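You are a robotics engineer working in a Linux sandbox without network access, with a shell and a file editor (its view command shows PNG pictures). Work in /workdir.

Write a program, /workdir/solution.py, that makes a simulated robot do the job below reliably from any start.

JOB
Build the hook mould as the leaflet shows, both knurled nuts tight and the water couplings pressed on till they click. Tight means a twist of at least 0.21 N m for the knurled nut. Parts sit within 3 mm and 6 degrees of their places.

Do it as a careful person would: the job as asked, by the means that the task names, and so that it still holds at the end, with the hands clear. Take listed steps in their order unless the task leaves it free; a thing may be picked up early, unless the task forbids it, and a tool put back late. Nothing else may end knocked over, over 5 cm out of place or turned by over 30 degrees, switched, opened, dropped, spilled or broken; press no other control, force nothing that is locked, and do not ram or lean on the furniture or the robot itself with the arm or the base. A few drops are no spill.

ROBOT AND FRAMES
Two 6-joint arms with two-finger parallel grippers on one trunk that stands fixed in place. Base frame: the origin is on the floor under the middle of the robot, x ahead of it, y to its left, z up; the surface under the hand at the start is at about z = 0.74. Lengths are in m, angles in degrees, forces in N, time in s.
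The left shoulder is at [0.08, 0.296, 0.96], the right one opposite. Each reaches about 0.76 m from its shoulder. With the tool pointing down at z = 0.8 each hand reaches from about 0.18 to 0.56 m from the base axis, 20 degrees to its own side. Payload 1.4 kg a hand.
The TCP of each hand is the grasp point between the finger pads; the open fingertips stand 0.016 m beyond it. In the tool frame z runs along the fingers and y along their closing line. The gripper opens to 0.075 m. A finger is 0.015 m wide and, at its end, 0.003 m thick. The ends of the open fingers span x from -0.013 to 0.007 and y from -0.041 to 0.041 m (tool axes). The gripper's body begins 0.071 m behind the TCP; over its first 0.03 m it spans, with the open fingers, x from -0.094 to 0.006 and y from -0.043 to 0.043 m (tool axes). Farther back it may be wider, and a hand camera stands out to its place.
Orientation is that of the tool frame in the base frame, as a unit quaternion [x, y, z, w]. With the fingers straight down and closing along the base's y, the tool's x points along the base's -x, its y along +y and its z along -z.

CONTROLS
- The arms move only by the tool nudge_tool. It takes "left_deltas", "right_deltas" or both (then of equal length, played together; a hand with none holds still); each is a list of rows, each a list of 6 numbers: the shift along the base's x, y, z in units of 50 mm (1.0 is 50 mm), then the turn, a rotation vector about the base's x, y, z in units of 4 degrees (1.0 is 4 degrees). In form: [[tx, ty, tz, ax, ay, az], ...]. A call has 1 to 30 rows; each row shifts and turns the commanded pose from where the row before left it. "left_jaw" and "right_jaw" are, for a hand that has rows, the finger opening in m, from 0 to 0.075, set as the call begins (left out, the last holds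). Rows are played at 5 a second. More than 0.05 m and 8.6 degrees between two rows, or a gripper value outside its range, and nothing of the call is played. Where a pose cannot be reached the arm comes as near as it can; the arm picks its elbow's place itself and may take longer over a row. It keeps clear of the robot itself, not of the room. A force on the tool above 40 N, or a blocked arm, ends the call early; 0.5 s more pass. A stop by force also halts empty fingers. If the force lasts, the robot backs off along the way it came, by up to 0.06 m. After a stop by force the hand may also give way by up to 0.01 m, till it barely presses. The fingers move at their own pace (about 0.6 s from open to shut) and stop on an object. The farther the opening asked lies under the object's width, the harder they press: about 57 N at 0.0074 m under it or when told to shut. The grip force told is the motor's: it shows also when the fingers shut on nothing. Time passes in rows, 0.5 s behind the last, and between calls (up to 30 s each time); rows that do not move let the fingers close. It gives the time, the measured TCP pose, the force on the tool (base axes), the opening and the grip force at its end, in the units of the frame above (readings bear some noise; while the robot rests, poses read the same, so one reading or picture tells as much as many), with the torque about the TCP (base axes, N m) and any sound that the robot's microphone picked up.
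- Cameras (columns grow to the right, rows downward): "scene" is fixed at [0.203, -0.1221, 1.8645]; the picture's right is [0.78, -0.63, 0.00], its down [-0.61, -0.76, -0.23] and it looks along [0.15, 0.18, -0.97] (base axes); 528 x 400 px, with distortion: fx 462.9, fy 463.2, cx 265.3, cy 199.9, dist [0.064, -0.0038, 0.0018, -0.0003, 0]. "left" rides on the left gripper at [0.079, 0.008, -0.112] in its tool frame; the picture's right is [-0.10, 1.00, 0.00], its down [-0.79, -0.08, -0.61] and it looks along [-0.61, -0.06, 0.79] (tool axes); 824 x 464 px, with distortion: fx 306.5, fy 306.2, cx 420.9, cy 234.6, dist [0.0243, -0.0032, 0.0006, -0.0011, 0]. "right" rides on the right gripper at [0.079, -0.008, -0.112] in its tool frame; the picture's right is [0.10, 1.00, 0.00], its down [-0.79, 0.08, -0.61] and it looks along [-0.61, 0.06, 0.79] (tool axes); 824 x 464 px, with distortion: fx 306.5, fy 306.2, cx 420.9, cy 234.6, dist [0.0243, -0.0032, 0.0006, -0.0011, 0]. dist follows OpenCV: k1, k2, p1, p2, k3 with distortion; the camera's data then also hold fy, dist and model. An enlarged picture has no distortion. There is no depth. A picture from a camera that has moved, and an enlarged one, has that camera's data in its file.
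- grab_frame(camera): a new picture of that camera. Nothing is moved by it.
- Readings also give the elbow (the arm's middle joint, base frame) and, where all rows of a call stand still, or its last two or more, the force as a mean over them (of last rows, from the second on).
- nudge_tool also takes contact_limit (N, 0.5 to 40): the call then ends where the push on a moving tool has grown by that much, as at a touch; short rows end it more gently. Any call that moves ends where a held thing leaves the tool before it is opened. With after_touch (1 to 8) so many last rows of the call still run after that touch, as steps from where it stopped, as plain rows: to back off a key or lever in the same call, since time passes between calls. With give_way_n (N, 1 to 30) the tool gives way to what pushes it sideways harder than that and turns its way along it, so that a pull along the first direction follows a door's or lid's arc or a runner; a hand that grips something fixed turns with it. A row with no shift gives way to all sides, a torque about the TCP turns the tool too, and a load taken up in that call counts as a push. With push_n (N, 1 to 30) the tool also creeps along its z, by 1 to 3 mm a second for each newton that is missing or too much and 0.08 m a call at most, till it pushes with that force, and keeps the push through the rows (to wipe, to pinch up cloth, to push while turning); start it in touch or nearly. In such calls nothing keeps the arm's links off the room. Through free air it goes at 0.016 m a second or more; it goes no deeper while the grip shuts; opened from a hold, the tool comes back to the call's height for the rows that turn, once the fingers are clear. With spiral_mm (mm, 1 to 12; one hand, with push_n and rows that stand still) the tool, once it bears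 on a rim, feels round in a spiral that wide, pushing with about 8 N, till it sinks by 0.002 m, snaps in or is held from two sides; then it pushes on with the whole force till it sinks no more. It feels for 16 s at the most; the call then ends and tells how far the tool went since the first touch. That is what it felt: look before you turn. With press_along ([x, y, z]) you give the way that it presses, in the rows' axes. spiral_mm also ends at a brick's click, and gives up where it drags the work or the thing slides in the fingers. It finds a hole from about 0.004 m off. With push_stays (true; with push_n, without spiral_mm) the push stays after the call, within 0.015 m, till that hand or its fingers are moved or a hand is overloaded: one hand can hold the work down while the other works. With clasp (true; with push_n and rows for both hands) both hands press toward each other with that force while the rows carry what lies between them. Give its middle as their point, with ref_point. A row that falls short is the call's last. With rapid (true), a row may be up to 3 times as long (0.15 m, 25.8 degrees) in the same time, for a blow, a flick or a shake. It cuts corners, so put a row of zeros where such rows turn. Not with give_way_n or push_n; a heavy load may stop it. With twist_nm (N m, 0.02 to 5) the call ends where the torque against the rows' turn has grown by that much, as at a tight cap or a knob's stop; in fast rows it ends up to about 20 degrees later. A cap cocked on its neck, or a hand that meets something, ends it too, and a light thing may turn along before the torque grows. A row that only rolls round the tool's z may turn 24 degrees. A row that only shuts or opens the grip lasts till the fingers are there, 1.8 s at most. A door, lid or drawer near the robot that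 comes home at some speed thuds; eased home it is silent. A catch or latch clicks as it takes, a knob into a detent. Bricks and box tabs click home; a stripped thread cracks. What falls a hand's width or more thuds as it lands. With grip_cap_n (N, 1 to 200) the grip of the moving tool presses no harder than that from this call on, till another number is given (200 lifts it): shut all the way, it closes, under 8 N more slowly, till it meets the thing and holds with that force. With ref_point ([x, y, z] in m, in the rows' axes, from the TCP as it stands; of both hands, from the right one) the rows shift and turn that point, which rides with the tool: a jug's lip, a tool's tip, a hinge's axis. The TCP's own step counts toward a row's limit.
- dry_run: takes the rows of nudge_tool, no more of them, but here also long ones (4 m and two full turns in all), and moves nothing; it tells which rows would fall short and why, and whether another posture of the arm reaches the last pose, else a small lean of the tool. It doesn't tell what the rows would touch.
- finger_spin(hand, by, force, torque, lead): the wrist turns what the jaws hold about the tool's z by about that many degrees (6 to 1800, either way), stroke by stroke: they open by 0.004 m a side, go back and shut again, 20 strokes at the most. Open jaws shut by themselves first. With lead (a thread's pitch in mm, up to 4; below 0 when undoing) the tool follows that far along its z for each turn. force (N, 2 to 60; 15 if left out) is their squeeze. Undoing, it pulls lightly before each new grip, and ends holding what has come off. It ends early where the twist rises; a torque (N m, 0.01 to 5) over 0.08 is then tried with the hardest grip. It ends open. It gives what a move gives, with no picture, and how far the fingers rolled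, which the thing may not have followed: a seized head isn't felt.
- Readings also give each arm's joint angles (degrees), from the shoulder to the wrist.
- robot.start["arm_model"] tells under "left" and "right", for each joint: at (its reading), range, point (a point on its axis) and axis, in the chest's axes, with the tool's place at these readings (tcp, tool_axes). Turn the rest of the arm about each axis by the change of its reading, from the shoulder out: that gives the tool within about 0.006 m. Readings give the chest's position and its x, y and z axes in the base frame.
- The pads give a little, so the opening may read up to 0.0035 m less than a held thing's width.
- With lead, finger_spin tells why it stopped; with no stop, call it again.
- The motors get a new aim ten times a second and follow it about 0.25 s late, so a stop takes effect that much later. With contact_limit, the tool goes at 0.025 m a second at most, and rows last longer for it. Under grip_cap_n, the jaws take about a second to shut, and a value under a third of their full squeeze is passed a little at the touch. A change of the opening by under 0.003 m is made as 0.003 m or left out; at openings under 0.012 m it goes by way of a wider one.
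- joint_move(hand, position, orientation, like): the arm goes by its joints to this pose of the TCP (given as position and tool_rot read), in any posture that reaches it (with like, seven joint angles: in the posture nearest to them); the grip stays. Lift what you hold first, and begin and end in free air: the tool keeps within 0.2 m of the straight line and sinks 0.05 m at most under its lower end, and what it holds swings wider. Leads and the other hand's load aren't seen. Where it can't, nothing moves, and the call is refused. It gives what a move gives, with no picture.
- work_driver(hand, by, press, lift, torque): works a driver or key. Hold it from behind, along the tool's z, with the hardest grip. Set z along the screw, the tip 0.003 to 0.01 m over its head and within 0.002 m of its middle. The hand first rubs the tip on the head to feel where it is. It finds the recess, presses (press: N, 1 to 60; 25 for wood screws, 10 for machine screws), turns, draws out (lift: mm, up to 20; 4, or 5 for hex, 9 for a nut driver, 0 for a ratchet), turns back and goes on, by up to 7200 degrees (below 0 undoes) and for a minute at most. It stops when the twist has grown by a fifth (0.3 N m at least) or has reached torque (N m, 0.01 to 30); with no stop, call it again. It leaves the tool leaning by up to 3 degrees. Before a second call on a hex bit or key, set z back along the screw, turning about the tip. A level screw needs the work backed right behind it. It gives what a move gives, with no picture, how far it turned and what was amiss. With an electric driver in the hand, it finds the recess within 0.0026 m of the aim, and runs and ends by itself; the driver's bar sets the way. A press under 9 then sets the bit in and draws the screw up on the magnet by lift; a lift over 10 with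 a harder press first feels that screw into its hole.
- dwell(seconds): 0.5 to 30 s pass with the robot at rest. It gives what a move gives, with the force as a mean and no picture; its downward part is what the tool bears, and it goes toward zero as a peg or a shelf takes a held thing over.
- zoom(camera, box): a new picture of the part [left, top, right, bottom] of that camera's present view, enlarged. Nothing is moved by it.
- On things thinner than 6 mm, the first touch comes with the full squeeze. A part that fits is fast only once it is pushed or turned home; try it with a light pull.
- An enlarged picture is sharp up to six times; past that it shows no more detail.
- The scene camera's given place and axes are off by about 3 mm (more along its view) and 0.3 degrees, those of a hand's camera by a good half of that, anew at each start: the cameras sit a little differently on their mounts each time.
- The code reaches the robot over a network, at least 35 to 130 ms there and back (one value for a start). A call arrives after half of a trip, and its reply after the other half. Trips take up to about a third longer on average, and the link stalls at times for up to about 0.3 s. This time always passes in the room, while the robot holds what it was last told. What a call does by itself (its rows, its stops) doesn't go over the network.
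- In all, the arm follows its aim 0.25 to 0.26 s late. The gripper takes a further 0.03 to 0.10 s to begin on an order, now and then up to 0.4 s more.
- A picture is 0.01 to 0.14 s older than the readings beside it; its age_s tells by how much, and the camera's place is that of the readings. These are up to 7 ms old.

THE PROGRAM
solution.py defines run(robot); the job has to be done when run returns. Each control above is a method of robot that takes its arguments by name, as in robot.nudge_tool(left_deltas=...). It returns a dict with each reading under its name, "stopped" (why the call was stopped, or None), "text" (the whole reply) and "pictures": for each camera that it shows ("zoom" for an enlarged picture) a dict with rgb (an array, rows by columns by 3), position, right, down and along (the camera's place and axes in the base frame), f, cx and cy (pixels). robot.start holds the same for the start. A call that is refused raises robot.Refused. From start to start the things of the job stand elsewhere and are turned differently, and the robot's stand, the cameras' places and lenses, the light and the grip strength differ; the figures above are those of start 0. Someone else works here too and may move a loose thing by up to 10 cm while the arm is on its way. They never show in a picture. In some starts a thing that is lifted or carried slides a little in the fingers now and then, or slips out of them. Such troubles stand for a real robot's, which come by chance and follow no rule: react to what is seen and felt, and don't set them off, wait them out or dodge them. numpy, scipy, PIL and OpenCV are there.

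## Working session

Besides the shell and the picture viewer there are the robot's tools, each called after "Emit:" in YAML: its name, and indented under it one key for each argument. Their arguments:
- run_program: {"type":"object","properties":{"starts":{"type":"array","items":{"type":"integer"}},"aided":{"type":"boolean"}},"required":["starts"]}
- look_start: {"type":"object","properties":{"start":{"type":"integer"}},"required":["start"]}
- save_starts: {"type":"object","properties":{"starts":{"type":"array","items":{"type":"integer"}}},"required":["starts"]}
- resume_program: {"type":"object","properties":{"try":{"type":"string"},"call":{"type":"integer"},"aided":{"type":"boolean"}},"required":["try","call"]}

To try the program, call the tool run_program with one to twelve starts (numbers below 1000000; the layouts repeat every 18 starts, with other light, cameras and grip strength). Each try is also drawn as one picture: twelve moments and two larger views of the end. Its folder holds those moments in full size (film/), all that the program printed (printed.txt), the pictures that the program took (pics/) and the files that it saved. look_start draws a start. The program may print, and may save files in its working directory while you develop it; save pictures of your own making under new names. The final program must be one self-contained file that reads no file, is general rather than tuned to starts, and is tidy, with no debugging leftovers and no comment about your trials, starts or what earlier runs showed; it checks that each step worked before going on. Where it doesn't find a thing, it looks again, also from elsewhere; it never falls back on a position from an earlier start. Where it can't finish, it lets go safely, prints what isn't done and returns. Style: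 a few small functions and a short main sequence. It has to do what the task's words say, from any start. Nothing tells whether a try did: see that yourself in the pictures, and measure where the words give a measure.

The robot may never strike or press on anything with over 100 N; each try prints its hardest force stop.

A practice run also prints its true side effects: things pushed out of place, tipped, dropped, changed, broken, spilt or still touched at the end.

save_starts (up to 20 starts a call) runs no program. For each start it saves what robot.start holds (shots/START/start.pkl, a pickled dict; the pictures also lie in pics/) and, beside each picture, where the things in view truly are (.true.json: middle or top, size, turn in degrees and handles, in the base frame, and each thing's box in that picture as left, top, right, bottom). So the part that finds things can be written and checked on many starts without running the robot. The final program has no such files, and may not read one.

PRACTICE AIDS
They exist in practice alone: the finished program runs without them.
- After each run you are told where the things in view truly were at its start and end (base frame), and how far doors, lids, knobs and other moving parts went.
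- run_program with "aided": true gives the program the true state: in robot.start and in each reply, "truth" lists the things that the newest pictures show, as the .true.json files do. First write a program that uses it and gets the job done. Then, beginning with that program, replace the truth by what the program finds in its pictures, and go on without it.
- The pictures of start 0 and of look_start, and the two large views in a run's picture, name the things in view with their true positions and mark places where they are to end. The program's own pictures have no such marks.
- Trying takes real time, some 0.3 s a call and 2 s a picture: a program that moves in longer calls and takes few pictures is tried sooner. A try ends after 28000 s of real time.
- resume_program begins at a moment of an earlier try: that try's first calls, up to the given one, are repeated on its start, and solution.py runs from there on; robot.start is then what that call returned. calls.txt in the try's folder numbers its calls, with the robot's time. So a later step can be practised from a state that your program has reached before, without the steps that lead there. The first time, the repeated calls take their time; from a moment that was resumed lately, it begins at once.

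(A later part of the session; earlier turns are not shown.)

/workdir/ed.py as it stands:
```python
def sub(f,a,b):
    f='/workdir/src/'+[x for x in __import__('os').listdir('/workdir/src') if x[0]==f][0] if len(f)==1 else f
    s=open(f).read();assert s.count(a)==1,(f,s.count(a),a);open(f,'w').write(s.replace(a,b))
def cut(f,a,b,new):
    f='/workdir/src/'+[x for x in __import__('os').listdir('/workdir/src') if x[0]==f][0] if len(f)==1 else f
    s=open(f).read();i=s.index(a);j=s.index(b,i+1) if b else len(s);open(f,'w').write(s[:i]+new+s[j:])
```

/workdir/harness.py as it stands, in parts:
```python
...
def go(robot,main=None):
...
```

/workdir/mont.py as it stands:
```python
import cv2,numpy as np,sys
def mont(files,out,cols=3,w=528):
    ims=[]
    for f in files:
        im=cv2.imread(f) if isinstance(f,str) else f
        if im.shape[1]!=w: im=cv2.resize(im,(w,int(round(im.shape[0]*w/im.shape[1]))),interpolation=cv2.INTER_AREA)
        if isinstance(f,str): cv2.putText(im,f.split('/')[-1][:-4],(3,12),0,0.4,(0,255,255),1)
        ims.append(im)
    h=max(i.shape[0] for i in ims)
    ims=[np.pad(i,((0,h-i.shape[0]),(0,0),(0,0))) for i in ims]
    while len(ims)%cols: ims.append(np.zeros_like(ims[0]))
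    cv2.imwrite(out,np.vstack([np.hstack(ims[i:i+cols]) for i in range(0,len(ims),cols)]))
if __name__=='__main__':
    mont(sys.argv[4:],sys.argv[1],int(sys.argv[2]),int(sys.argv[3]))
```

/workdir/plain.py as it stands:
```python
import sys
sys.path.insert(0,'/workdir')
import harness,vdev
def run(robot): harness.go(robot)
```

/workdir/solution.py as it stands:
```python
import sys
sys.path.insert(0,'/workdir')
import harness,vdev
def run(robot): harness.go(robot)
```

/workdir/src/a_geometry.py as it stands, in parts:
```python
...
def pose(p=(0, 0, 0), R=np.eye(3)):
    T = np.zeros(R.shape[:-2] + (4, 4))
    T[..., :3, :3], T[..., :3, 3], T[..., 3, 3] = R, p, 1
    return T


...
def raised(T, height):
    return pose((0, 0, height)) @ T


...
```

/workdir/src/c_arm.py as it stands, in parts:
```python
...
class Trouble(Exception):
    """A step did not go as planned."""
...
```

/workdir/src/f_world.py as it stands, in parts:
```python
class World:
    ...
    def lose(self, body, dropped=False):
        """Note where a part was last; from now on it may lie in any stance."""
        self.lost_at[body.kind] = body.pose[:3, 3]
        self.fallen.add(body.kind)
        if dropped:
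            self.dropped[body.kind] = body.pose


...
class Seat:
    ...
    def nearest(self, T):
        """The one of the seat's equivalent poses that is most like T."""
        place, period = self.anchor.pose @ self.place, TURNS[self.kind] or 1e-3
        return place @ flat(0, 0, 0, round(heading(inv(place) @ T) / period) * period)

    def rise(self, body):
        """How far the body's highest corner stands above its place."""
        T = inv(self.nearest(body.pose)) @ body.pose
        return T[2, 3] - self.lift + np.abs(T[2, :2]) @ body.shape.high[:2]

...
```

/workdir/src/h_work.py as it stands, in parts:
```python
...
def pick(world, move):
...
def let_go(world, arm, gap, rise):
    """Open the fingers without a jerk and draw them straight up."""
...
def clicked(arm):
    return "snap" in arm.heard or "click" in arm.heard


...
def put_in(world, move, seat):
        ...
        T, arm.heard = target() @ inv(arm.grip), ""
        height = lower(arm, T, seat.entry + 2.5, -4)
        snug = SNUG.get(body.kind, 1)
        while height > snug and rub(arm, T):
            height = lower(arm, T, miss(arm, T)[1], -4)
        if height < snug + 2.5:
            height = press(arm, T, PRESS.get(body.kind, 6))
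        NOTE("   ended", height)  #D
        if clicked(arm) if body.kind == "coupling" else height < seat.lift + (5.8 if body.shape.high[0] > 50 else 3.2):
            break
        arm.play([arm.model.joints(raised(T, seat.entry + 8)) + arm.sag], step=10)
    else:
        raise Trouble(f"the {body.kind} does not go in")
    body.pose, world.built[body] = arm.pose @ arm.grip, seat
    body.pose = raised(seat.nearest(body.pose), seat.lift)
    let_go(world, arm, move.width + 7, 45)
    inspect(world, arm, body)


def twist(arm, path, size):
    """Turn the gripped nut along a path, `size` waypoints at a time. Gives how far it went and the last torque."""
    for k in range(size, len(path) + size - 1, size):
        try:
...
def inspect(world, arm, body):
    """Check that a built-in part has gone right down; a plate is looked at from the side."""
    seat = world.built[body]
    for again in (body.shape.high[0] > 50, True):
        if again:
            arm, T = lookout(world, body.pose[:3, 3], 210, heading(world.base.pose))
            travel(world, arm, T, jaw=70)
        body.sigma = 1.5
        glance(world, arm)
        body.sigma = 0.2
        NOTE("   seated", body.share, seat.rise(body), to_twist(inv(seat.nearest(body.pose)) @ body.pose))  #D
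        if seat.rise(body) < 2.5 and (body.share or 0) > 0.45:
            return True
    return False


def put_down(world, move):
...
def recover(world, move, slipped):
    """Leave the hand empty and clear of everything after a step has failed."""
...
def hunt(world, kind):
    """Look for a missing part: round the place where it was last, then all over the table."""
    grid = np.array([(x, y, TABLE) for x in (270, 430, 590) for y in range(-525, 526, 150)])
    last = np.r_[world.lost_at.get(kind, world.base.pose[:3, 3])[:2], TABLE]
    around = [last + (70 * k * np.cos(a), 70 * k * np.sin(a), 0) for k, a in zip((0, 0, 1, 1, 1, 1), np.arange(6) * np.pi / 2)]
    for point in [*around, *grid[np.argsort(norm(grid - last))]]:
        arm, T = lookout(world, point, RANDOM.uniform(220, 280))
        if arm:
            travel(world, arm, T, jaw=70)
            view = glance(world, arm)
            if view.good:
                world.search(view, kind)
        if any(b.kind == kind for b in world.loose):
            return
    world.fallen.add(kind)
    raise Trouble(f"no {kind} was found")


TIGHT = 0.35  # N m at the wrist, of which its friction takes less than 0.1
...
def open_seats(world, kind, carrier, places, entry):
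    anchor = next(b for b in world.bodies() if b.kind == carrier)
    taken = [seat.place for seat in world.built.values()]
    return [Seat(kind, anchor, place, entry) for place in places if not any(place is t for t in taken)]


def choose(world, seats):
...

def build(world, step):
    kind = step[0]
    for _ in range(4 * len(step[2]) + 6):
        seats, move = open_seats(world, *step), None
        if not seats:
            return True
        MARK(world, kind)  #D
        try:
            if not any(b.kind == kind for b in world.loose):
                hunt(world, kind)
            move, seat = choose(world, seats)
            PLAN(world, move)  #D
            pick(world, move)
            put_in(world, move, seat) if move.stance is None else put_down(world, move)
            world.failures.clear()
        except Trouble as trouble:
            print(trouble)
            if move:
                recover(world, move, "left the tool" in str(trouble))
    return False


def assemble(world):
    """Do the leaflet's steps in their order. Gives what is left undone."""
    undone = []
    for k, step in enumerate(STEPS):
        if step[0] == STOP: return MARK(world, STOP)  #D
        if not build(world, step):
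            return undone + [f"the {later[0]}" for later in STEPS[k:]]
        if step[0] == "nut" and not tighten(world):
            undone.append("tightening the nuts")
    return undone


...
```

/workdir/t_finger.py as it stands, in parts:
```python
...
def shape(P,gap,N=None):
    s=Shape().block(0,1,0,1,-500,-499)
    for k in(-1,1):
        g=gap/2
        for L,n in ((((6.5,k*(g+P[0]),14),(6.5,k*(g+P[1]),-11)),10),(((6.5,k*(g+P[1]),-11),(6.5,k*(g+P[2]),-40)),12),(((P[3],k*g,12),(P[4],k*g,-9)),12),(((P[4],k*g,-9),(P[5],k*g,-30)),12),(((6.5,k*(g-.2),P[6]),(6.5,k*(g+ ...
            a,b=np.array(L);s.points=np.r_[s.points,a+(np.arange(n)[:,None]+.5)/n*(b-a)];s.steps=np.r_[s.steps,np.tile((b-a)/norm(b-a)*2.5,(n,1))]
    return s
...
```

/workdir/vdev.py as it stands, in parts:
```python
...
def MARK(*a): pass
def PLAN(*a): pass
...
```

```bash
cd /workdir && cat src/g_plan.py; cat vdev.py; cat ed.py
```

```text
# ---------------------------------------------------------------- planning

HOVER = 55
ANY, ALONG, ACROSS = range(0, 180, 15), [90], [0]
ASKEW = 6  # the cost of a grasp that only serves to fetch a part nearer
PINCHES = {  # place along the part, height of the fingertips, directions of the closing line, width, cost
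    "spacer": [(0, 14, ALONG, 30, 0), (0, 14, ACROSS, 56, 0.3), (0, 14, [65, 115], 50, ASKEW)],
    "ejector plate": [(0, 2.5, ACROSS, 50, 0), (0, 20, [69.7], 53, ASKEW)],
    "pocket plate": [(0, 3, ACROSS, 56, 0), (0, 11.3, ALONG, 21, ASKEW)],
    "cover plate": [(0, 2.5, ACROSS, 56, 0), (NIPPLE, 13.5, ANY, 7.2, ASKEW), (-NIPPLE, 13.5, ANY, 7.2, ASKEW)],
    "insert": [(0, 8.5, ACROSS, 48, 0), (0, 8.5, ALONG, 36, 1.5), (0, 6, [68, 112], 55, ASKEW), (0, 6, [20, 160], 62, ASKEW)],
    "runner bar": [(0, 8.5, ACROSS, 48, 0), (0, 8.5, ALONG, 14, 1.5), (0, 6, [50, 70, 110, 130], 45, ASKEW)],
    "spring": [(0, 7, ANY, 15.6, 0)],
    "nut": [(0, 3.5, ANY, 29.4, 0)],
    "bush": [(0, 15, ANY, 22, 0)],
    "ring": [(0, 2.5, ANY, 46, 0)],
    "coupling": [(0, 4, ANY, 18, 0)],
}
BULK = HAND_POINTS[HAND_POINTS[:, 2] < 0]


def pinches(kind, stance):
    if lean(stance) < 1:
        return PINCHES[kind]
    corners = apply(stance, np.vstack(SHAPES[kind].corners))
    (length, width, _), middle = np.ptp(corners, axis=0), (corners[:, 0].max() + corners[:, 0].min()) / 2
    tip = max(apply(stance, (0, 0, WAISTS[kind]))[2] - 6, 2)
    if TURNS[kind]:
        return [(0, tip, ACROSS, width, 0), (0, tip, ALONG, length, 0)]
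    if lean(stance) > 100:
        return [(0, tip, ANY, width, 0)]
    return [(0, tip, ACROSS, width, 0), (middle, tip, ALONG, length, ASKEW), (0, tip, [25, 155], width + 6, ASKEW + 2)]


def pinch(x, tip, yaw, tilt):
    """The hand's pose with the lowest corner of its fingers at the height `tip`."""
    return flat(x, 0, tip + 6 * np.abs(turn(1, tilt)[2]).sum(), yaw) @ pose(R=turn(1, 180 - tilt)) @ inv(PAD)


class Grasps:
    """The ways to take a part that rests in a stance, as poses of the hand in the part's frame."""

    def __init__(self, kind, stance):
        rows = [(inv(stance) @ pinch(x, tip, yaw + flip, tilt), width, cost, np.inf if abs(x) > 20 else 8)
                for x, tip, yaws, width, cost in pinches(kind, stance)
                for tilt in (-36, -30, -20, -10, 0, 10, 20, 30, 40, 48, 54) for yaw in yaws for flip in (0, 180)]
        self.pose, self.width, self.cost, risk = map(np.array, zip(*rows))
        self.seats = (self.cost < ASKEW) & (lean(stance) < 1)
        self.risk = np.where((self.cost >= ASKEW) & ("plate" in kind), risk, 0)  # of lifting, rather than dragging


class Move:
    """Take a body by a grasp and bring it to a goal: its seat, or a stance on the table."""

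    def __init__(self, cost, arm, body, grasps, index, goal, stance=None, slides=False):
        self.cost, self.arm, self.body, self.goal, self.stance = cost, arm, body, goal, stance
        self.origin = body.pose, body.stance
        self.grasp, self.width, self.drags = grasps.pose[index], grasps.width[index], slides and grasps.risk[index] > 0


def strain(arm, hands, rise):
    """How awkward poses of the hand are, also `rise` above; infinite where the arm cannot take them."""
    q = arm.model.roughly(hands)
    room = np.minimum(margin(q), margin(arm.model.roughly(raised(hands, rise))))
    cost = np.where(room > 0, 25 / (room.clip(0, 30) + 2.5) - 0.77 + 5 * (1 + hands[..., 2, 2]), np.inf)
    possible = np.isfinite(cost)
    free = np.minimum(arm.model.room(q[possible]), 20)
    clear = (apply(hands[possible], BULK)[..., 2].min(1) > TABLE + 6) & (free > 0)
    cost[possible] += np.where(clear, 2 - free / 10 + 3 * arm.model.blind(q[possible]), np.inf)
    return cost


def clearance(bodies, cloud, limit=12.0):
    solids = Solids(bodies)
    low, high = (solids.centres - solids.radii[:, None]).min(0), (solids.centres + solids.radii[:, None]).max(0)
    return solids.distance(cloud[np.all((cloud > low - limit) & (cloud < high + limit), 1)], limit).min(initial=limit)


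class Planner:
    """Finds the best move for one body: straight to a seat, or by way of a free spot on the table."""

    def __init__(self, world, body, goals, rise):
        self.world, self.body, self.goals, self.rise = world, body, np.array(goals), rise
        self.cloud, self.known = world.cloud(without=body), {}
        self.free = 5 * cv2.distanceTransform(world.table * (heights(self.cloud) == 0), cv2.DIST_L2, 3)

    def crowding(self, place, grasp, width):
        wide, shut = (Body("hand", place @ grasp, shape=hand_shape(round(width + gap))) for gap in (8, 0))
        key = wide.pose.round(2).tobytes()
            room = min(clearance([wide, shut], self.cloud, 4.0), clearance([wide], apply(place, self.body.shape.skin), 3.5) + 0.5)
            self.known[key] = (4 - room) ** 2 / 2.5 if room > 0.8 else np.inf

    def costs(self, places, grasps, rise, careful=True):
        """The cost for each arm, place of the body and grasp."""
        batches = [some_places[:, None] @ grasps.pose for some_places in np.array_split(places, len(places) // 20 + 1)]
        cost = np.array([np.vstack([strain(arm, hands, rise) for hands in batches]) for arm in self.world.arms])
        for i, j in zip(*np.nonzero(np.isfinite(cost).any(0))) if careful else ():
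            cost[:, i, j] += self.crowding(places[i], grasps.pose[j], grasps.width[j])
        return cost

    def seating(self, grasps):
        """The cost of fitting the body; a push bends the wrist least where that stands right above it."""
        lever = norm((grasps.pose @ inv(TCP))[:, :2, 3] - (grasps.pose @ PAD)[:, :2, 3])
        slant = 5 * (1 + grasps.pose[:, 2, 2]) + (lever / 70) ** 2
        return self.costs(self.goals, grasps, self.rise) + np.where(grasps.seats, slant, np.inf)

    def room(self, poses):
        """How far the body keeps from other things and from unseen places, at each of many poses."""
        skin = self.body.shape.skin[some(len(self.body.shape.skin), 150)]
        return sample(self.free, cells(apply(poses, skin))).min(1)

    def spots(self, stance):
        """Poses of the body on free parts of the table, round the base and round its present place."""
        x, y, yaw = *self.body.pose[:2, 3], heading(self.body.footing())
        ranges = ((260, -450, 0), (560, 450, 360), 200), ((x - 160, y - 120, yaw - 70), (x + 10, y + 120, yaw + 70), 100)
        found = []
        for low, high, count in ranges:
            x, y, yaw = RANDOM.uniform(low, high, (4000, 3)).T
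            spots = pose(np.c_[x, y, 0 * x + TABLE], turn(2, yaw)) @ stance
            found.append(spots[(self.room(spots) > 16) & (x > 250)][:count])
        return np.vstack(found)

    @functools.cache
    def prospects(self, stance):
        """For the body in a stance: its grasps, the work that follows each, free spots and the work left from each."""
        kind, stance = self.body.kind, STANCES[self.body.kind][stance]
        grasps, spots = Grasps(kind, stance), self.spots(stance)
        then = self.seating(grasps).min(1, keepdims=True)
        for k, other in enumerate(STANCES[kind]):
            if lean(other) < lean(stance) - 1:
                *_, places, left = self.prospects(k)
                put = 3 + self.costs(places, grasps, HOVER, False) + left[:, None] + np.where(grasps.cost < ASKEW, 0, np.inf)
                then = np.minimum(then, put.min(1, keepdims=True, initial=np.inf))
        later = 30 + norm(spots[:, :2, 3] - self.goals[0, :2, 3]) / 50 + lean(stance) / 6
        left = (self.costs(spots, grasps, HOVER, False) + grasps.cost + then).min((0, 2))
        return grasps, grasps.cost + then, later, spots, np.minimum(left, later)

    def best(self):
        body, arms = self.body, self.world.arms
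        grasps = Grasps(body.kind, body.stance)
        take = self.costs(body.pose[None], grasps, HOVER) + grasps.cost
        for arm, T in self.world.failures:
            take[arms.index(arm)] += 2 * (np.sum((body.pose @ grasps.pose * T)[:, :3, :3], (1, 2)) > 2.8)
        total = take + self.seating(grasps)
        a, g, n = np.unravel_index(total.argmin(), total.shape)
        moves = [Move(total[a, g, n], arms[a], body, grasps, n, self.goals[g])]
        for k, stance in enumerate(STANCES[body.kind] if moves[0].cost > 4 else ()):
            if stance is body.stance or lean(stance) < lean(body.stance) - 1:
                moves += self.detours(grasps, take, k)
        return min(moves, key=lambda move: move.cost)

    def detours(self, grasps, take, k):
        """The most promising moves that set the body down in its k-th stance."""
        (again, then, later, spots, left), stance, moves = self.prospects(k), STANCES[self.body.kind][k], []
        slides = np.array([grasps.risk.any() and self.slides(spot) for spot in spots], bool)
        shift = norm(spots[:, :2, 3] - self.body.pose[:2, 3])[:, None] * np.where(grasps.risk, 0.01, 0.002)
        shift += np.where(slides[:, None], 0, grasps.risk)
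        shift[:, (grasps.cost >= ASKEW) & (stance is not self.body.stance)] = np.inf
        total = (take + self.costs(spots, grasps, HOVER, False) + shift).min((0, 2)) + left
        for i in np.argsort(total)[:60]:
            if total[i] + 4.5 >= min([move.cost for move in moves], default=np.inf):
                break
            first = take + self.costs(spots[i:i + 1], grasps, HOVER) + shift[i]
            rest = min((self.costs(spots[i:i + 1], again, HOVER) + then).min(), later[i])
            a, _, n = np.unravel_index(first.argmin(), first.shape)
            if np.isfinite(first.min()):
                moves.append(Move(3 + first.min() + rest, self.world.arms[a], self.body, grasps, n, spots[i], stance, slides[i]))
        return moves

    def slides(self, goal):
        """Is the way free to drag the body over the table to the goal?"""
        near = abs(heading(inv(self.body.pose) @ goal)) < 75 and not self.body.perched
        return near and self.room(between(self.body.pose, goal, 12)[1:]).min() > 6


def lookout(world, point, distance, across=None):
    """An arm and a pose for it, chosen with some chance, from which its camera sees a point."""
    stands = [turn(2, yaw) @ turn(1, 180 - tilt) for yaw in range(0, 360, 20) for tilt in (-20, -10, 0, 10, 20)]
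    hands = np.array([pose(point, R) @ pose((0.45 * distance - 60, 0, 112 - distance)) for R in stands])
    cost = np.array([strain(arm, hands, 20) for arm in world.arms]) + RANDOM.uniform(0, 1.5, (2, len(hands)))
    if across is not None:
        cost += 8 * np.abs(hands[:, :3, 1] @ turn(2, across)[:, 1]) ** 2
    cloud = world.cloud()
    for a, i in zip(*np.unravel_index(np.argsort(cost, axis=None)[:40], cost.shape)):
        if np.isfinite(cost[a, i]) and clearance([Body("hand", hands[i], shape=hand_shape(70))], cloud) > 11:
            return world.arms[a], hands[i]
    return None, None


def stroke(world, nut, chance):
    """The arm and the poses of its hand, relative to a nut, that make the longest handy turn round it."""
    options, place = [], pose(nut.pose[:3, 3])
    for arm in world.arms:
        for tilt in range(-30, 31, 10):
            hands = np.array([pinch(0, PINCHES["nut"][0][1], yaw, tilt) for yaw in range(0, -720, -8)])
            free = np.isfinite(strain(arm, place @ hands, 20)) & (margin(arm.model.roughly(place @ hands)) > 6)
            marks = "".join(map(str, 1 * free))
            run = max(marks.split("0"), key=len)[:25]
            options.append((len(run) - abs(tilt) / 3 - RANDOM.uniform(0, chance), arm, hands[marks.index(run):][:len(run)]))
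    return max(options, key=lambda option: option[0])[1:]


def between(a, b, count):
    """Poses from a to b."""
    return a @ from_twists(np.linspace(0, 1, count + 1)[:, None] * to_twist(inv(a) @ b))


def route(world, arm, goal, gap):
    """Joint waypoints to the goal: the lowest way that keeps the hand and its load clear of everything."""
    cloud, ends = world.cloud(), (arm.pose, arm.model.tool(goal))

    def room(q):
        T = arm.model.tool(q)
        bodies = [Body("hand", T, shape=hand_shape(round(gap)))] + [Body(b.kind, T @ arm.grip) for b in [arm.held] if b]
        lowest = min(apply(b.pose, np.vstack(b.shape.corners))[:, 2].min() for b in bodies)
        return min(clearance(bodies, cloud, 18.0), lowest - TABLE, arm.model.room(q) + 10)

    need, best = np.minimum([room(arm.q) - 1, room(goal) - 1], 15), (-np.inf, None)
    for level in min(T[2, 3] for T in ends) + np.array([0, 30, 60, 90, 120, 160, 220]):
        up, over = (arm.model.joints(raised(T, max(level - T[2, 3], 0))) for T in ends)
        across = enumerate(way := steps_between(up, over))
        least = min([room(q) - max(need.min(), 7.5 * min(k, len(way) - 1 - k, 2)) for k, q in across] +
                    [room(q) - n for leg, n in zip(((arm.q, up), (over, goal)), need) for q in steps_between(*leg)[1:-1]])
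        best = max(best, (least, [up, up, over, over, goal]), key=lambda b: b[0])
        if least >= 0:
            break
    return best[1]


def steps_between(a, b):
    return np.linspace(a, b, int(np.abs(b - a) @ (9, 9, 8, 4.5, 3.5, 2) / 25) + 2)
import os
os.environ['OMP_NUM_THREADS']=os.environ['OPENBLAS_NUM_THREADS']='1'
import sys,json,pickle,glob,time,copy
STOP=None
def FOUND(*a): pass
def SEEN(*a): pass
def CALL(*a): pass
def NOTE(*a): pass
def MARK(*a): pass
def PLAN(*a): pass
for _f in sorted(glob.glob('/workdir/src/*.py')): exec(compile(open(_f).read(),_f,'exec'))
from mont import mont
np.set_printoptions(precision=2,suppress=True,linewidth=200)
NAMES={'water coupling':'coupling','mould base':'base','spacer block':'spacer','return spring':'spring','ejector plate':'ejector plate','pocket plate':'pocket plate','cavity insert':'insert','runner bar':'runner bar','cover plate':'cover plate','sprue bush':'bush','locating ring':'ring','knurled nut':'nut'}
def truth(i):
    return [Body(NAMES[t['name']],flat(t['centre'][0]*1e3,t['centre'][1]*1e3,TABLE,t['yaw'])) for t in json.load(open(f'/workdir/shots/{i%18}/pics/000_scene.true.json'))['things']]
def load(f):
    p=json.load(open(f+'.json')); p={k:(np.array(v) if isinstance(v,list) else v) for k,v in p.items()}
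    p['rgb']=cv2.imread(f+'.png')[...,::-1].copy(); return p
def draw(view,bodies,others=(),s=2,box=None):
    im=cv2.resize(view.rgb[...,::-1],None,fx=s,fy=s,interpolation=cv2.INTER_CUBIC)
    e=Edges(view,bodies,Solids([*bodies,*others]))
    if len(e.uv):
        sure=e.search(2).match(0.8)[2]
        for u,k in zip(e.uv,sure): cv2.circle(im,tuple(np.round(((u+.5)*s-.5)*8).astype(int)),8 if s>1 else 5,(0,255,0) if k>0.5 else (255,0,255),-1,cv2.LINE_AA,3)
    if box is not None: im=im[box[1]*s:box[3]*s,box[0]*s:box[2]*s]
    return im
PAL=np.array([(120,90,60),(200,200,200),(0,200,255),(0,0,255),(255,0,0),(0,0,0)],np.uint8)
def survey_log(d):
    L=pickle.load(open(d+'/log.pkl','rb'));F=sorted(glob.glob(d+'/pics/*t.png'))[2:]
    for l,f in zip(L,F): l['pic']['rgb']=cv2.imread(f)[...,::-1].copy()
    return L
def fake_arm(name):
    a=Arm.__new__(Arm);a.name=name;a.side=1 if name=='left' else -1;a.model=Kinematics(a.side);a.mount=from_twist(MOUNTS[name]);a.held=a.grip=None;return a
def survey_views(d):
    arms={n:fake_arm(n) for n in ('left','right')};V=[]
    for a in arms.values():
        a.q=parking(a);a.gap=74.9;a.find_mount(View(load(d+'/pics/000_'+a.name),a))
    for l in survey_log(d):
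        a=arms[l['hand']];a.q=l['q'];a.gap=l['gap'];V.append(View(l['pic'],a))
    return arms,V
import io
class _P(pickle.Pickler):
    def persistent_id(self,o):
        if isinstance(o,Shape): return next((k for k,v in SHAPES.items() if v is o),'hand')
        if type(o).__name__ in('Counted','Robot'): return 'robot'
        if isinstance(o,dict) and 'stopped' in o: return 'reply'
        if isinstance(o,np.ndarray) and o.shape==(4,4):
            for i,s in enumerate(STEPS):
                for j,p in enumerate(s[2]):
                    if p is o: return f'place {i} {j}'
def save_world(w,f): _P(open(f,'wb')).dump(w)
def load_world(f,robot=None):
    u=pickle.Unpickler(open(f,'rb'))
    u.persistent_load=lambda k: robot if k=='robot' else (robot and robot.start) if k=='reply' else STEPS[int(k.split()[1])][2][int(k.split()[2])] if k.startswith('place') else SHAPES.get(k)
    w=u.load()
    w.__dict__.setdefault('failures',[]);w.__dict__.setdefault('dropped',{});[b.__dict__.setdefault('perched',False) for b in w.bodies()];w.__dict__.setdefault('fallen',set());w.__dict__.setdefault('lost_at',{})
    for b in w.loose:
        s=min(STANCES[b.kind],key=lambda s:np.abs(s-b.stance)[:3,:3].max());b.stance=s
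    for a in w.arms: a.fit_share=0.6;a.heard='';a.__dict__.setdefault('eye_at_rest',np.zeros(3))
    for b,s in w.built.items(): b.sigma=min(b.sigma,0.2);s.__dict__.setdefault('lift',0)
    return w
def sub(f,a,b):
    f='/workdir/src/'+[x for x in __import__('os').listdir('/workdir/src') if x[0]==f][0] if len(f)==1 else f
    s=open(f).read();assert s.count(a)==1,(f,s.count(a),a);open(f,'w').write(s.replace(a,b))
def cut(f,a,b,new):
    f='/workdir/src/'+[x for x in __import__('os').listdir('/workdir/src') if x[0]==f][0] if len(f)==1 else f
    s=open(f).read();i=s.index(a);j=s.index(b,i+1) if b else len(s);open(f,'w').write(s[:i]+new+s[j:])
```

```bash
cd /workdir && cat > tmp/e1.py <<'EOF'
from ed import *
sub('h','''    world.fallen.add(kind)
    raise Trouble(f"no {kind} was found")
''','''    world.fallen.add(kind)
    world.dropped.setdefault(kind, pose(last))
    return False
''')
sub('h','''        if any(b.kind == kind for b in world.loose):
            return
''','''        if any(b.kind == kind for b in world.loose):
            return True
''')
cut('h','def build(world, step):','def assemble','''def build(world, step):
    """Put in all parts of one kind, trying again after whatever goes wrong."""
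    kind = step[0]
    for _ in range(8 * len(step[2]) + 14):
        seats, move = open_seats(world, *step), None
        if not seats:
            return True
        MARK(world, kind)  #D
        try:
            if not any(b.kind == kind for b in world.loose) and not any(hunt(world, kind) for _ in range(3)):
                print(f"no {kind} was found")
                return False
            move, seat = choose(world, seats)
            PLAN(world, move)  #D
            pick(world, move)
            put_in(world, move, seat) if move.stance is None else put_down(world, move)
            world.failures.clear()
        except Trouble as trouble:
            print(trouble)
            if move:
                recover(world, move, "left the tool" in str(trouble))
    return False


''')
sub('h','''        if clicked(arm) if body.kind == "coupling" else height < seat.lift + (5.8 if body.shape.high[0] > 50 else 3.2):
''','''        limit = 5.8 if body.shape.high[0] > 50 else 3.2 + 1.2 * attempt + 2 * (body.kind == "spring")
        if clicked(arm) if body.kind == "coupling" else height < seat.lift + limit:
''')
sub('h','''    let_go(world, arm, move.width + 7, 45)
    inspect(world, arm, body)
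''','''    let_go(world, arm, move.width + 7, 45)
    if not inspect(world, arm, body) and body.kind != "coupling":
        del world.built[body]
        body.pose = raised(seat.nearest(body.pose), seat.entry + 5)
        world.lose(body, dropped=True)
        raise Trouble(f"the {body.kind} has not gone right down")
''')
sub('h','''    for again in (body.shape.high[0] > 50, True):
''','''    for again in (body.shape.high[0] > 50, True, True):
''')
sub('h','''seat.rise(body) < 2.5 and''','''seat.rise(body) < 3 and''')
EOF
python tmp/e1.py 2>&1 || PYTHONPATH=/workdir python tmp/e1.py; grep -n "def inspect" -A18 src/h_work.py
```

```text
261:def inspect(world, arm, body):
262-    """Check that a built-in part has gone right down; a plate is looked at from the side."""
263-    seat = world.built[body]
264-    for again in (body.shape.high[0] > 50, True, True):
265-        if again:
266-            arm, T = lookout(world, body.pose[:3, 3], 210, heading(world.base.pose))
267-            travel(world, arm, T, jaw=70)
268-        body.sigma = 1.5
269-        glance(world, arm)
270-        body.sigma = 0.2
271-        NOTE("   seated", body.share, seat.rise(body), to_twist(inv(seat.nearest(body.pose)) @ body.pose))  #D
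272-        if seat.rise(body) < 3 and (body.share or 0) > 0.45:
273-            return True
274-    return False
275-
276-
277-def put_down(world, move):
278-    arm, body = move.arm, move.body
279-    T = move.goal @ inv(arm.grip)
```

```bash
cd /workdir; for d in runs/041_* runs/040_*; do python - "$d" <<'EOF'
import sys,re
d=sys.argv[1]
try: L=open(d+'/log.txt').read().split('\n')
except: sys.exit()
k=None
for l in L:
    if ' PLAN ' in l: k=' '.join(l.split()[3:5])
    if 'seated' in l:
        p=l.split()
        try:
            s=float(p[2]) if p[2]!='None' else 0;r=float(p[3])
        except: continue
        if s<0.55 or r>2.0: print(d[5:],k,l[:70])
EOF
done
```

```text
041_start202 spacer (611.8 139    seated 0.78 2.31 (0.1 -0.7 1.9 0.3 -1.1 0.1)
041_start202 spring (461.3 437    seated 0.73 2.53 (-0.2 -0.1 2.5 -0.0 0.0 0.0)
041_start209 spring (267.8 226    seated 0.84 2.16 (-0.0 -0.1 2.1 -0.2 -0.1 -0.0)
041_start212 spring (400.2 204    seated 0.80 2.43 (-0.2 -0.0 2.4 -0.1 -0.0 0.0)
041_start212 insert (325.6 375    seated 0.79 2.04 (-0.4 -0.1 1.2 -1.3 0.9 -0.0)
041_start212 coupling (424.3 1191    seated 0.64 3.14 (0.5 -0.5 2.7 -1.6 1.3 0.0)
041_start213 spring (410.5 663    seated 0.83 2.25 (-0.4 0.4 1.9 -0.9 -1.4 -0.0)
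041_start213 insert (268.8 785    seated 0.77 2.26 (0.3 0.0 1.0 -1.8 -1.6 0.6)
041_start215 spring (300.1 195    seated 0.76 2.13 (0.1 -0.1 2.0 -0.9 -0.2 -0.0)
041_start216 insert (370.9 499    seated 0.76 2.08 (0.4 0.1 1.6 -0.2 1.3 0.5)
041_start216 insert (245.7 578    seated 0.77 2.09 (-0.1 0.2 1.5 -0.9 0.7 0.2)
041_start216 bush (242.6 1219    seated 0.60 3.55 (0.3 -0.2 3.3 -0.3 -0.9 -0.0)
041_start216 bush (242.6 1221    seated 0.52 3.21 (-0.0 -0.0 1.4 4.7 4.8 -0.2)
```

```bash
cd /workdir && cat > tmp/e2.py <<'EOF'
from ed import *
sub('h','''    for again in (body.shape.high[0] > 50, True, True):
        if again:
''','''    for attempt in range(3):
        if attempt or body.shape.high[0] > 50:
''')
sub('h','''seat.rise(body) < 3 and (body.share or 0) > 0.45:''','''seat.rise(body) < 2.8 + attempt / 2 and (body.share or 0) > 0.45:''')
EOF
PYTHONPATH=/workdir python tmp/e2.py; sed -i 's/^CAP=.*/CAP=75/' harness.py; cp plain.py solution.py; python -c "import vdev"; cat lg.py st.py
```

```text
import sys,glob,re
# lg.py run [from [to]] [-v]: condensed log
a=[x for x in sys.argv[1:] if x[0]!='-'];d=sorted(glob.glob(f'runs/*{a[0]}'))[-1];lo,hi=(list(map(int,a[1:]))+[0,99999][len(a)-1:])
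prev=None
for l in open(d+'/log.txt'):
    n=int(l.split()[0]) if l.split()[0].isdigit() else lo
    if not lo<=n<=hi: continue
    if '-v' not in sys.argv:
        if re.match(r'\d+ +(lower|lined|lag|feel|press)',l): continue
        m=re.match(r'\d+ +look . ([\d.]+)/\d+ hand \([^)]*\)(?: [a-z ]+ ([\d.]+)/)?',l)
        if m and float(m[1])>0.55 and float(m[2] or 1)>0.55 and '-l' not in sys.argv: continue
    print(re.sub(' +',' ',l.rstrip())[:230])
import sys,glob,re
# st.py run: one block per start
for d in sorted(glob.glob(f'runs/{sys.argv[1]}_*'),key=lambda d:int(d.split('start')[1])):
    L=open(d+'/log.txt').read().split('\n');marks=[l for l in L if ' MARK ' in l];s=int(d.split('start')[1])
    print('==',d[5:],'L%d'%(s%18),marks[-1] if marks else '',L[-2][:40],'rubs',sum(' rub ' in l for l in L),'short',sum('short by' in l for l in L),'stage',sum('stage' in l for l in L));kind=''
    n=0
    for l in L:
        if ' MARK ' in l: kind=l.split('MARK ')[1].split(' t=')[0]
        m=re.match(r'\d+ +seated (\S+) (\S+)',l);e=re.match(r'\d+ +ended (\S+)',l)
        if 'PRINT' in l or (m and (m[1]=='None' or float(m[1])<0.45 or float(m[2])>2.5)) or (e and float(e[1])>3.5):
            n+=1
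            if n<=int((sys.argv+[8])[2]): print('  ',kind,'|',re.sub(' +',' ',l).replace('PRINT ','').replace('; the commanded pose is now the measured one','').replace(' (the readings are from after the stop)','')[:130])
```

Emit:
run_program:
  starts: [217]
  aided: true

```text
start 217: the program ran to its end; ended at 107 s after 76 calls; force stops 0; side effects: mould spacer1 is still touched; picture: runs/042_start217/film.png
truly, at the start (base frame, m): mould base middle [0.439, -0.015, 0.789], turned -95.0 degrees; spacer block middle [0.401, 0.449, 0.755], turned -134.0 degrees; return spring middle [0.412, 0.286, 0.75], turned -44.0 degrees; spacer block middle [0.439, -0.194, 0.755], turned 106.0 degrees; return spring middle [0.677, -0.195, 0.75], turned 56.0 degrees; ejector plate middle [0.55, 0.011, 0.767], turned 92.0 degrees; pocket plate middle [0.633, 0.108, 0.748], turned 92.0 degrees; cavity insert middle [0.72, 0.298, 0.748], turned 53.0 degrees; cavity insert middle [0.547, 0.162, 0.748], turned 167.0 degrees; cavity insert middle [0.325, 0.07, 0.748], turned -134.0 degrees; cavity insert middle [0.403, -0.33, 0.748], turned -70.0 degrees; runner bar middle [0.662, -0.092, 0.748], turned -29.0 degrees; cover plate middle [0.569, -0.217, 0.751], turned -88.0 degrees; sprue bush middle [0.287, -0.17, 0.755], turned 112.0 degrees; locating ring middle [0.322, -0.352, 0.745], turned 91.0 degrees; knurled nut middle [0.655, 0.338, 0.747], turned -168.0 degrees
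truly, at the end (base frame, m): mould base middle [0.439, -0.015, 0.789], turned -95.0 degrees; spacer block middle [0.401, 0.449, 0.755], turned -134.0 degrees; return spring middle [0.412, 0.286, 0.75], turned -44.0 degrees; spacer block middle [0.431, -0.121, 0.771], turned 86.0 degrees; return spring middle [0.677, -0.195, 0.75], turned 56.0 degrees; ejector plate middle [0.55, 0.011, 0.767], turned 92.0 degrees; pocket plate middle [0.633, 0.108, 0.748], turned 92.0 degrees; cavity insert middle [0.72, 0.298, 0.748], turned 53.0 degrees; cavity insert middle [0.547, 0.162, 0.748], turned 167.0 degrees; cavity insert middle [0.325, 0.07, 0.748], turned -134.0 degrees; cavity insert middle [0.403, -0.33, 0.748], turned -70.0 degrees; runner bar middle [0.662, -0.092, 0.748], turned -29.0 degrees; cover plate middle [0.569, -0.217, 0.751], turned -88.0 degrees; sprue bush middle [0.287, -0.17, 0.755], turned 112.0 degrees; locating ring middle [0.322, -0.352, 0.745], turned 91.0 degrees; knurled nut middle [0.655, 0.338, 0.747], turned -168.0 degrees
```

```bash
cd /workdir && sed -i 's/^CAP=.*/CAP=1750/' harness.py; ls runs/041_start207/*.pkl runs/041_start214/*.pkl runs/041_start204/*.pkl | tr '\n' ' '; python lg.py 041_start207 150 215; python lg.py 041_start214 120 170
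```

```text
runs/041_start204/ft.pkl runs/041_start204/views.pkl runs/041_start204/w_112.pkl runs/041_start204/w_129.pkl runs/041_start204/w_142.pkl runs/041_start204/w_277.pkl runs/041_start204/w_28.pkl runs/041_start204/w_282.pkl runs/041_start204/w_293.pkl runs/041_start204/w_310.pkl runs/041_start204/w_316.pkl runs/041_start204/w_324.pkl runs/041_start204/w_338.pkl runs/041_start204/w_66.pkl runs/041_start207/ft.pkl runs/041_start207/views.pkl runs/041_start207/w_109.pkl runs/041_start207/w_133.pkl runs/041_start207/w_175.pkl runs/041_start207/w_200.pkl runs/041_start207/w_278.pkl runs/041_start207/w_28.pkl runs/041_start207/w_354.pkl runs/041_start207/w_434.pkl runs/041_start207/w_512.pkl runs/041_start207/w_592.pkl runs/041_start207/w_668.pkl runs/041_start207/w_69.pkl runs/041_start207/w_746.pkl runs/041_start207/w_824.pkl runs/041_start207/w_85.pkl runs/041_start214/ft.pkl runs/041_start214/views.pkl runs/041_start214/w_139.pkl runs/041_start214/w_156.pkl runs/041_start214/w_230.pkl runs/041_start214/w_28.pkl runs/041_start214/w_304.pkl runs/041_start214/w_378.pkl runs/041_start214/w_454.pkl runs/041_start214/w_530.pkl runs/041_start214/w_606.pkl runs/041_start214/w_680.pkl runs/041_start214/w_71.pkl runs/041_start214/w_754.pkl runs/041_start214/w_91.pkl 171 ended 0.87
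175 astray 0.50 0.65 (2.3 2.4 1.5 0.6 0.0 -0.1)
175 seated 0.78 1.07 (-0.2 0.4 0.3 -0.9 -1.0 0.3)
175 MARK ejector plate t=235 cpu=33
175 PLAN left ejector plate (537.7 -10.0) cost 4.61 w 53 tilt 30 to (449.2 -17.2) tilt 30
197 ! nudge_tool stopped in row 5 (left hand): the held thing left the tool; the commanded pose is now the measured one
197 PRINT stopped in row 5 (left hand): the held thing left the tool; the commanded pose is now the measured one
200 MARK ejector plate t=270 cpu=36
203 astray 0.54 0.53 (-0.0 -1.3 0.4 0.4 -0.2 0.1)
203 astray 0.54 0.54 (-0.3 -1.5 0.2 0.3 -0.1 0.1)
207 astray 0.50 0.52 (-2.1 -1.1 1.7 0.1 0.5 0.2)
207 astray 0.50 0.52 (-1.7 -1.1 1.9 0.0 0.3 0.3)
209 astray 0.54 0.54 (-0.5 0.7 0.1 -0.3 -0.1 -0.5)
209 astray 0.54 0.53 (-0.4 0.9 -0.1 -0.3 -0.0 -0.4)
135 ended 0.82
139 astray 0.29 0.72 (-1.6 -0.2 -2.1 -0.5 -0.7 0.4)
139 seated 0.82 0.69 (-0.1 -0.2 0.3 0.8 0.0 0.1)
139 MARK ejector plate t=191 cpu=24
139 PLAN left ejector plate (600.1 72.2) cost 4.45 w 53 tilt 20 to (471.4 -31.6) tilt 20
142 astray 0.37 0.73 (3.7 -0.2 -0.5 0.2 -0.2 0.1)
153 ! nudge_tool stopped in row 14 (left hand): the held thing left the tool; the commanded pose is now the measured one
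153 PRINT stopped in row 14 (left hand): the held thing left the tool; the commanded pose is now the measured one
156 MARK ejector plate t=223 cpu=27
```

```bash
cd /workdir && cat > rs.py <<'EOF'
import sys
sys.path.insert(0,'/workdir')
import harness,vdev
from vdev import *
def main(w):
    for k in w.fallen:
        if k in w.lost_at and k not in w.dropped: w.dropped[k]=pose(w.lost_at[k],w.base.pose[:3,:3])
    vdev.STOP='spring'
    vdev.assemble(w)
def run(robot): harness.CAP=420; harness.go(robot,main)
EOF
cp rs.py solution.py; echo runs/041_start207/w_200.pkl > tmp/resume.txt
```

```text
(no output)
```

Emit:
resume_program:
  try: "041_start207"
  call: 200
  aided: true

```text
start 207: the program ran to its end; ended at 367 s after 74 calls; force stops 0; side effects: none; picture: runs/043_start207/film.png
truly, at the start (base frame, m): mould base middle [0.442, -0.017, 0.789], turned 93.0 degrees; spacer block middle [0.327, 0.164, 0.755], turned 51.0 degrees; return spring middle [0.601, 0.009, 0.75], turned 42.0 degrees; spacer block middle [0.255, -0.355, 0.755], turned -64.0 degrees; return spring middle [0.359, -0.133, 0.75], turned 180.0 degrees; ejector plate middle [0.53, -0.01, 0.767], turned -89.0 degrees; pocket plate middle [0.594, 0.246, 0.748], turned -1.0 degrees; cavity insert middle [0.242, 0.285, 0.748], turned -167.0 degrees; cavity insert middle [0.572, 0.134, 0.748], turned 18.0 degrees; cavity insert middle [0.329, -0.277, 0.748], turned 151.0 degrees; cavity insert middle [0.588, -0.154, 0.748], turned -170.0 degrees; runner bar middle [0.304, 0.273, 0.748], turned -167.0 degrees; cover plate middle [0.513, -0.341, 0.751], turned -106.0 degrees; sprue bush middle [0.228, 0.133, 0.755], turned -2.0 degrees; locating ring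 middle [0.333, -0.459, 0.745], turned 173.0 degrees; knurled nut middle [0.425, 0.167, 0.747], turned -120.0 degrees
truly, at the end (base frame, m): mould base middle [0.442, -0.017, 0.789], turned 93.0 degrees; spacer block middle [0.437, 0.089, 0.771], turned 92.0 degrees; return spring middle [0.601, 0.009, 0.75], turned 42.0 degrees; spacer block middle [0.446, -0.123, 0.771], turned 93.0 degrees; return spring middle [0.359, -0.133, 0.75], turned 180.0 degrees; ejector plate middle [0.442, -0.017, 0.783], turned 93.0 degrees; pocket plate middle [0.594, 0.246, 0.748], turned -1.0 degrees; cavity insert middle [0.242, 0.285, 0.748], turned -167.0 degrees; cavity insert middle [0.572, 0.134, 0.748], turned 18.0 degrees; cavity insert middle [0.329, -0.277, 0.748], turned 151.0 degrees; cavity insert middle [0.588, -0.154, 0.748], turned -170.0 degrees; runner bar middle [0.304, 0.273, 0.748], turned -167.0 degrees; cover plate middle [0.513, -0.341, 0.751], turned -106.0 degrees; sprue bush middle [0.228, 0.133, 0.755], turned -2.0 degrees; locating ring middle [0.333, -0.459, 0.745], turned 173.0 degrees; knurled nut middle [0.425, 0.167, 0.747], turned -120.0 degrees
```

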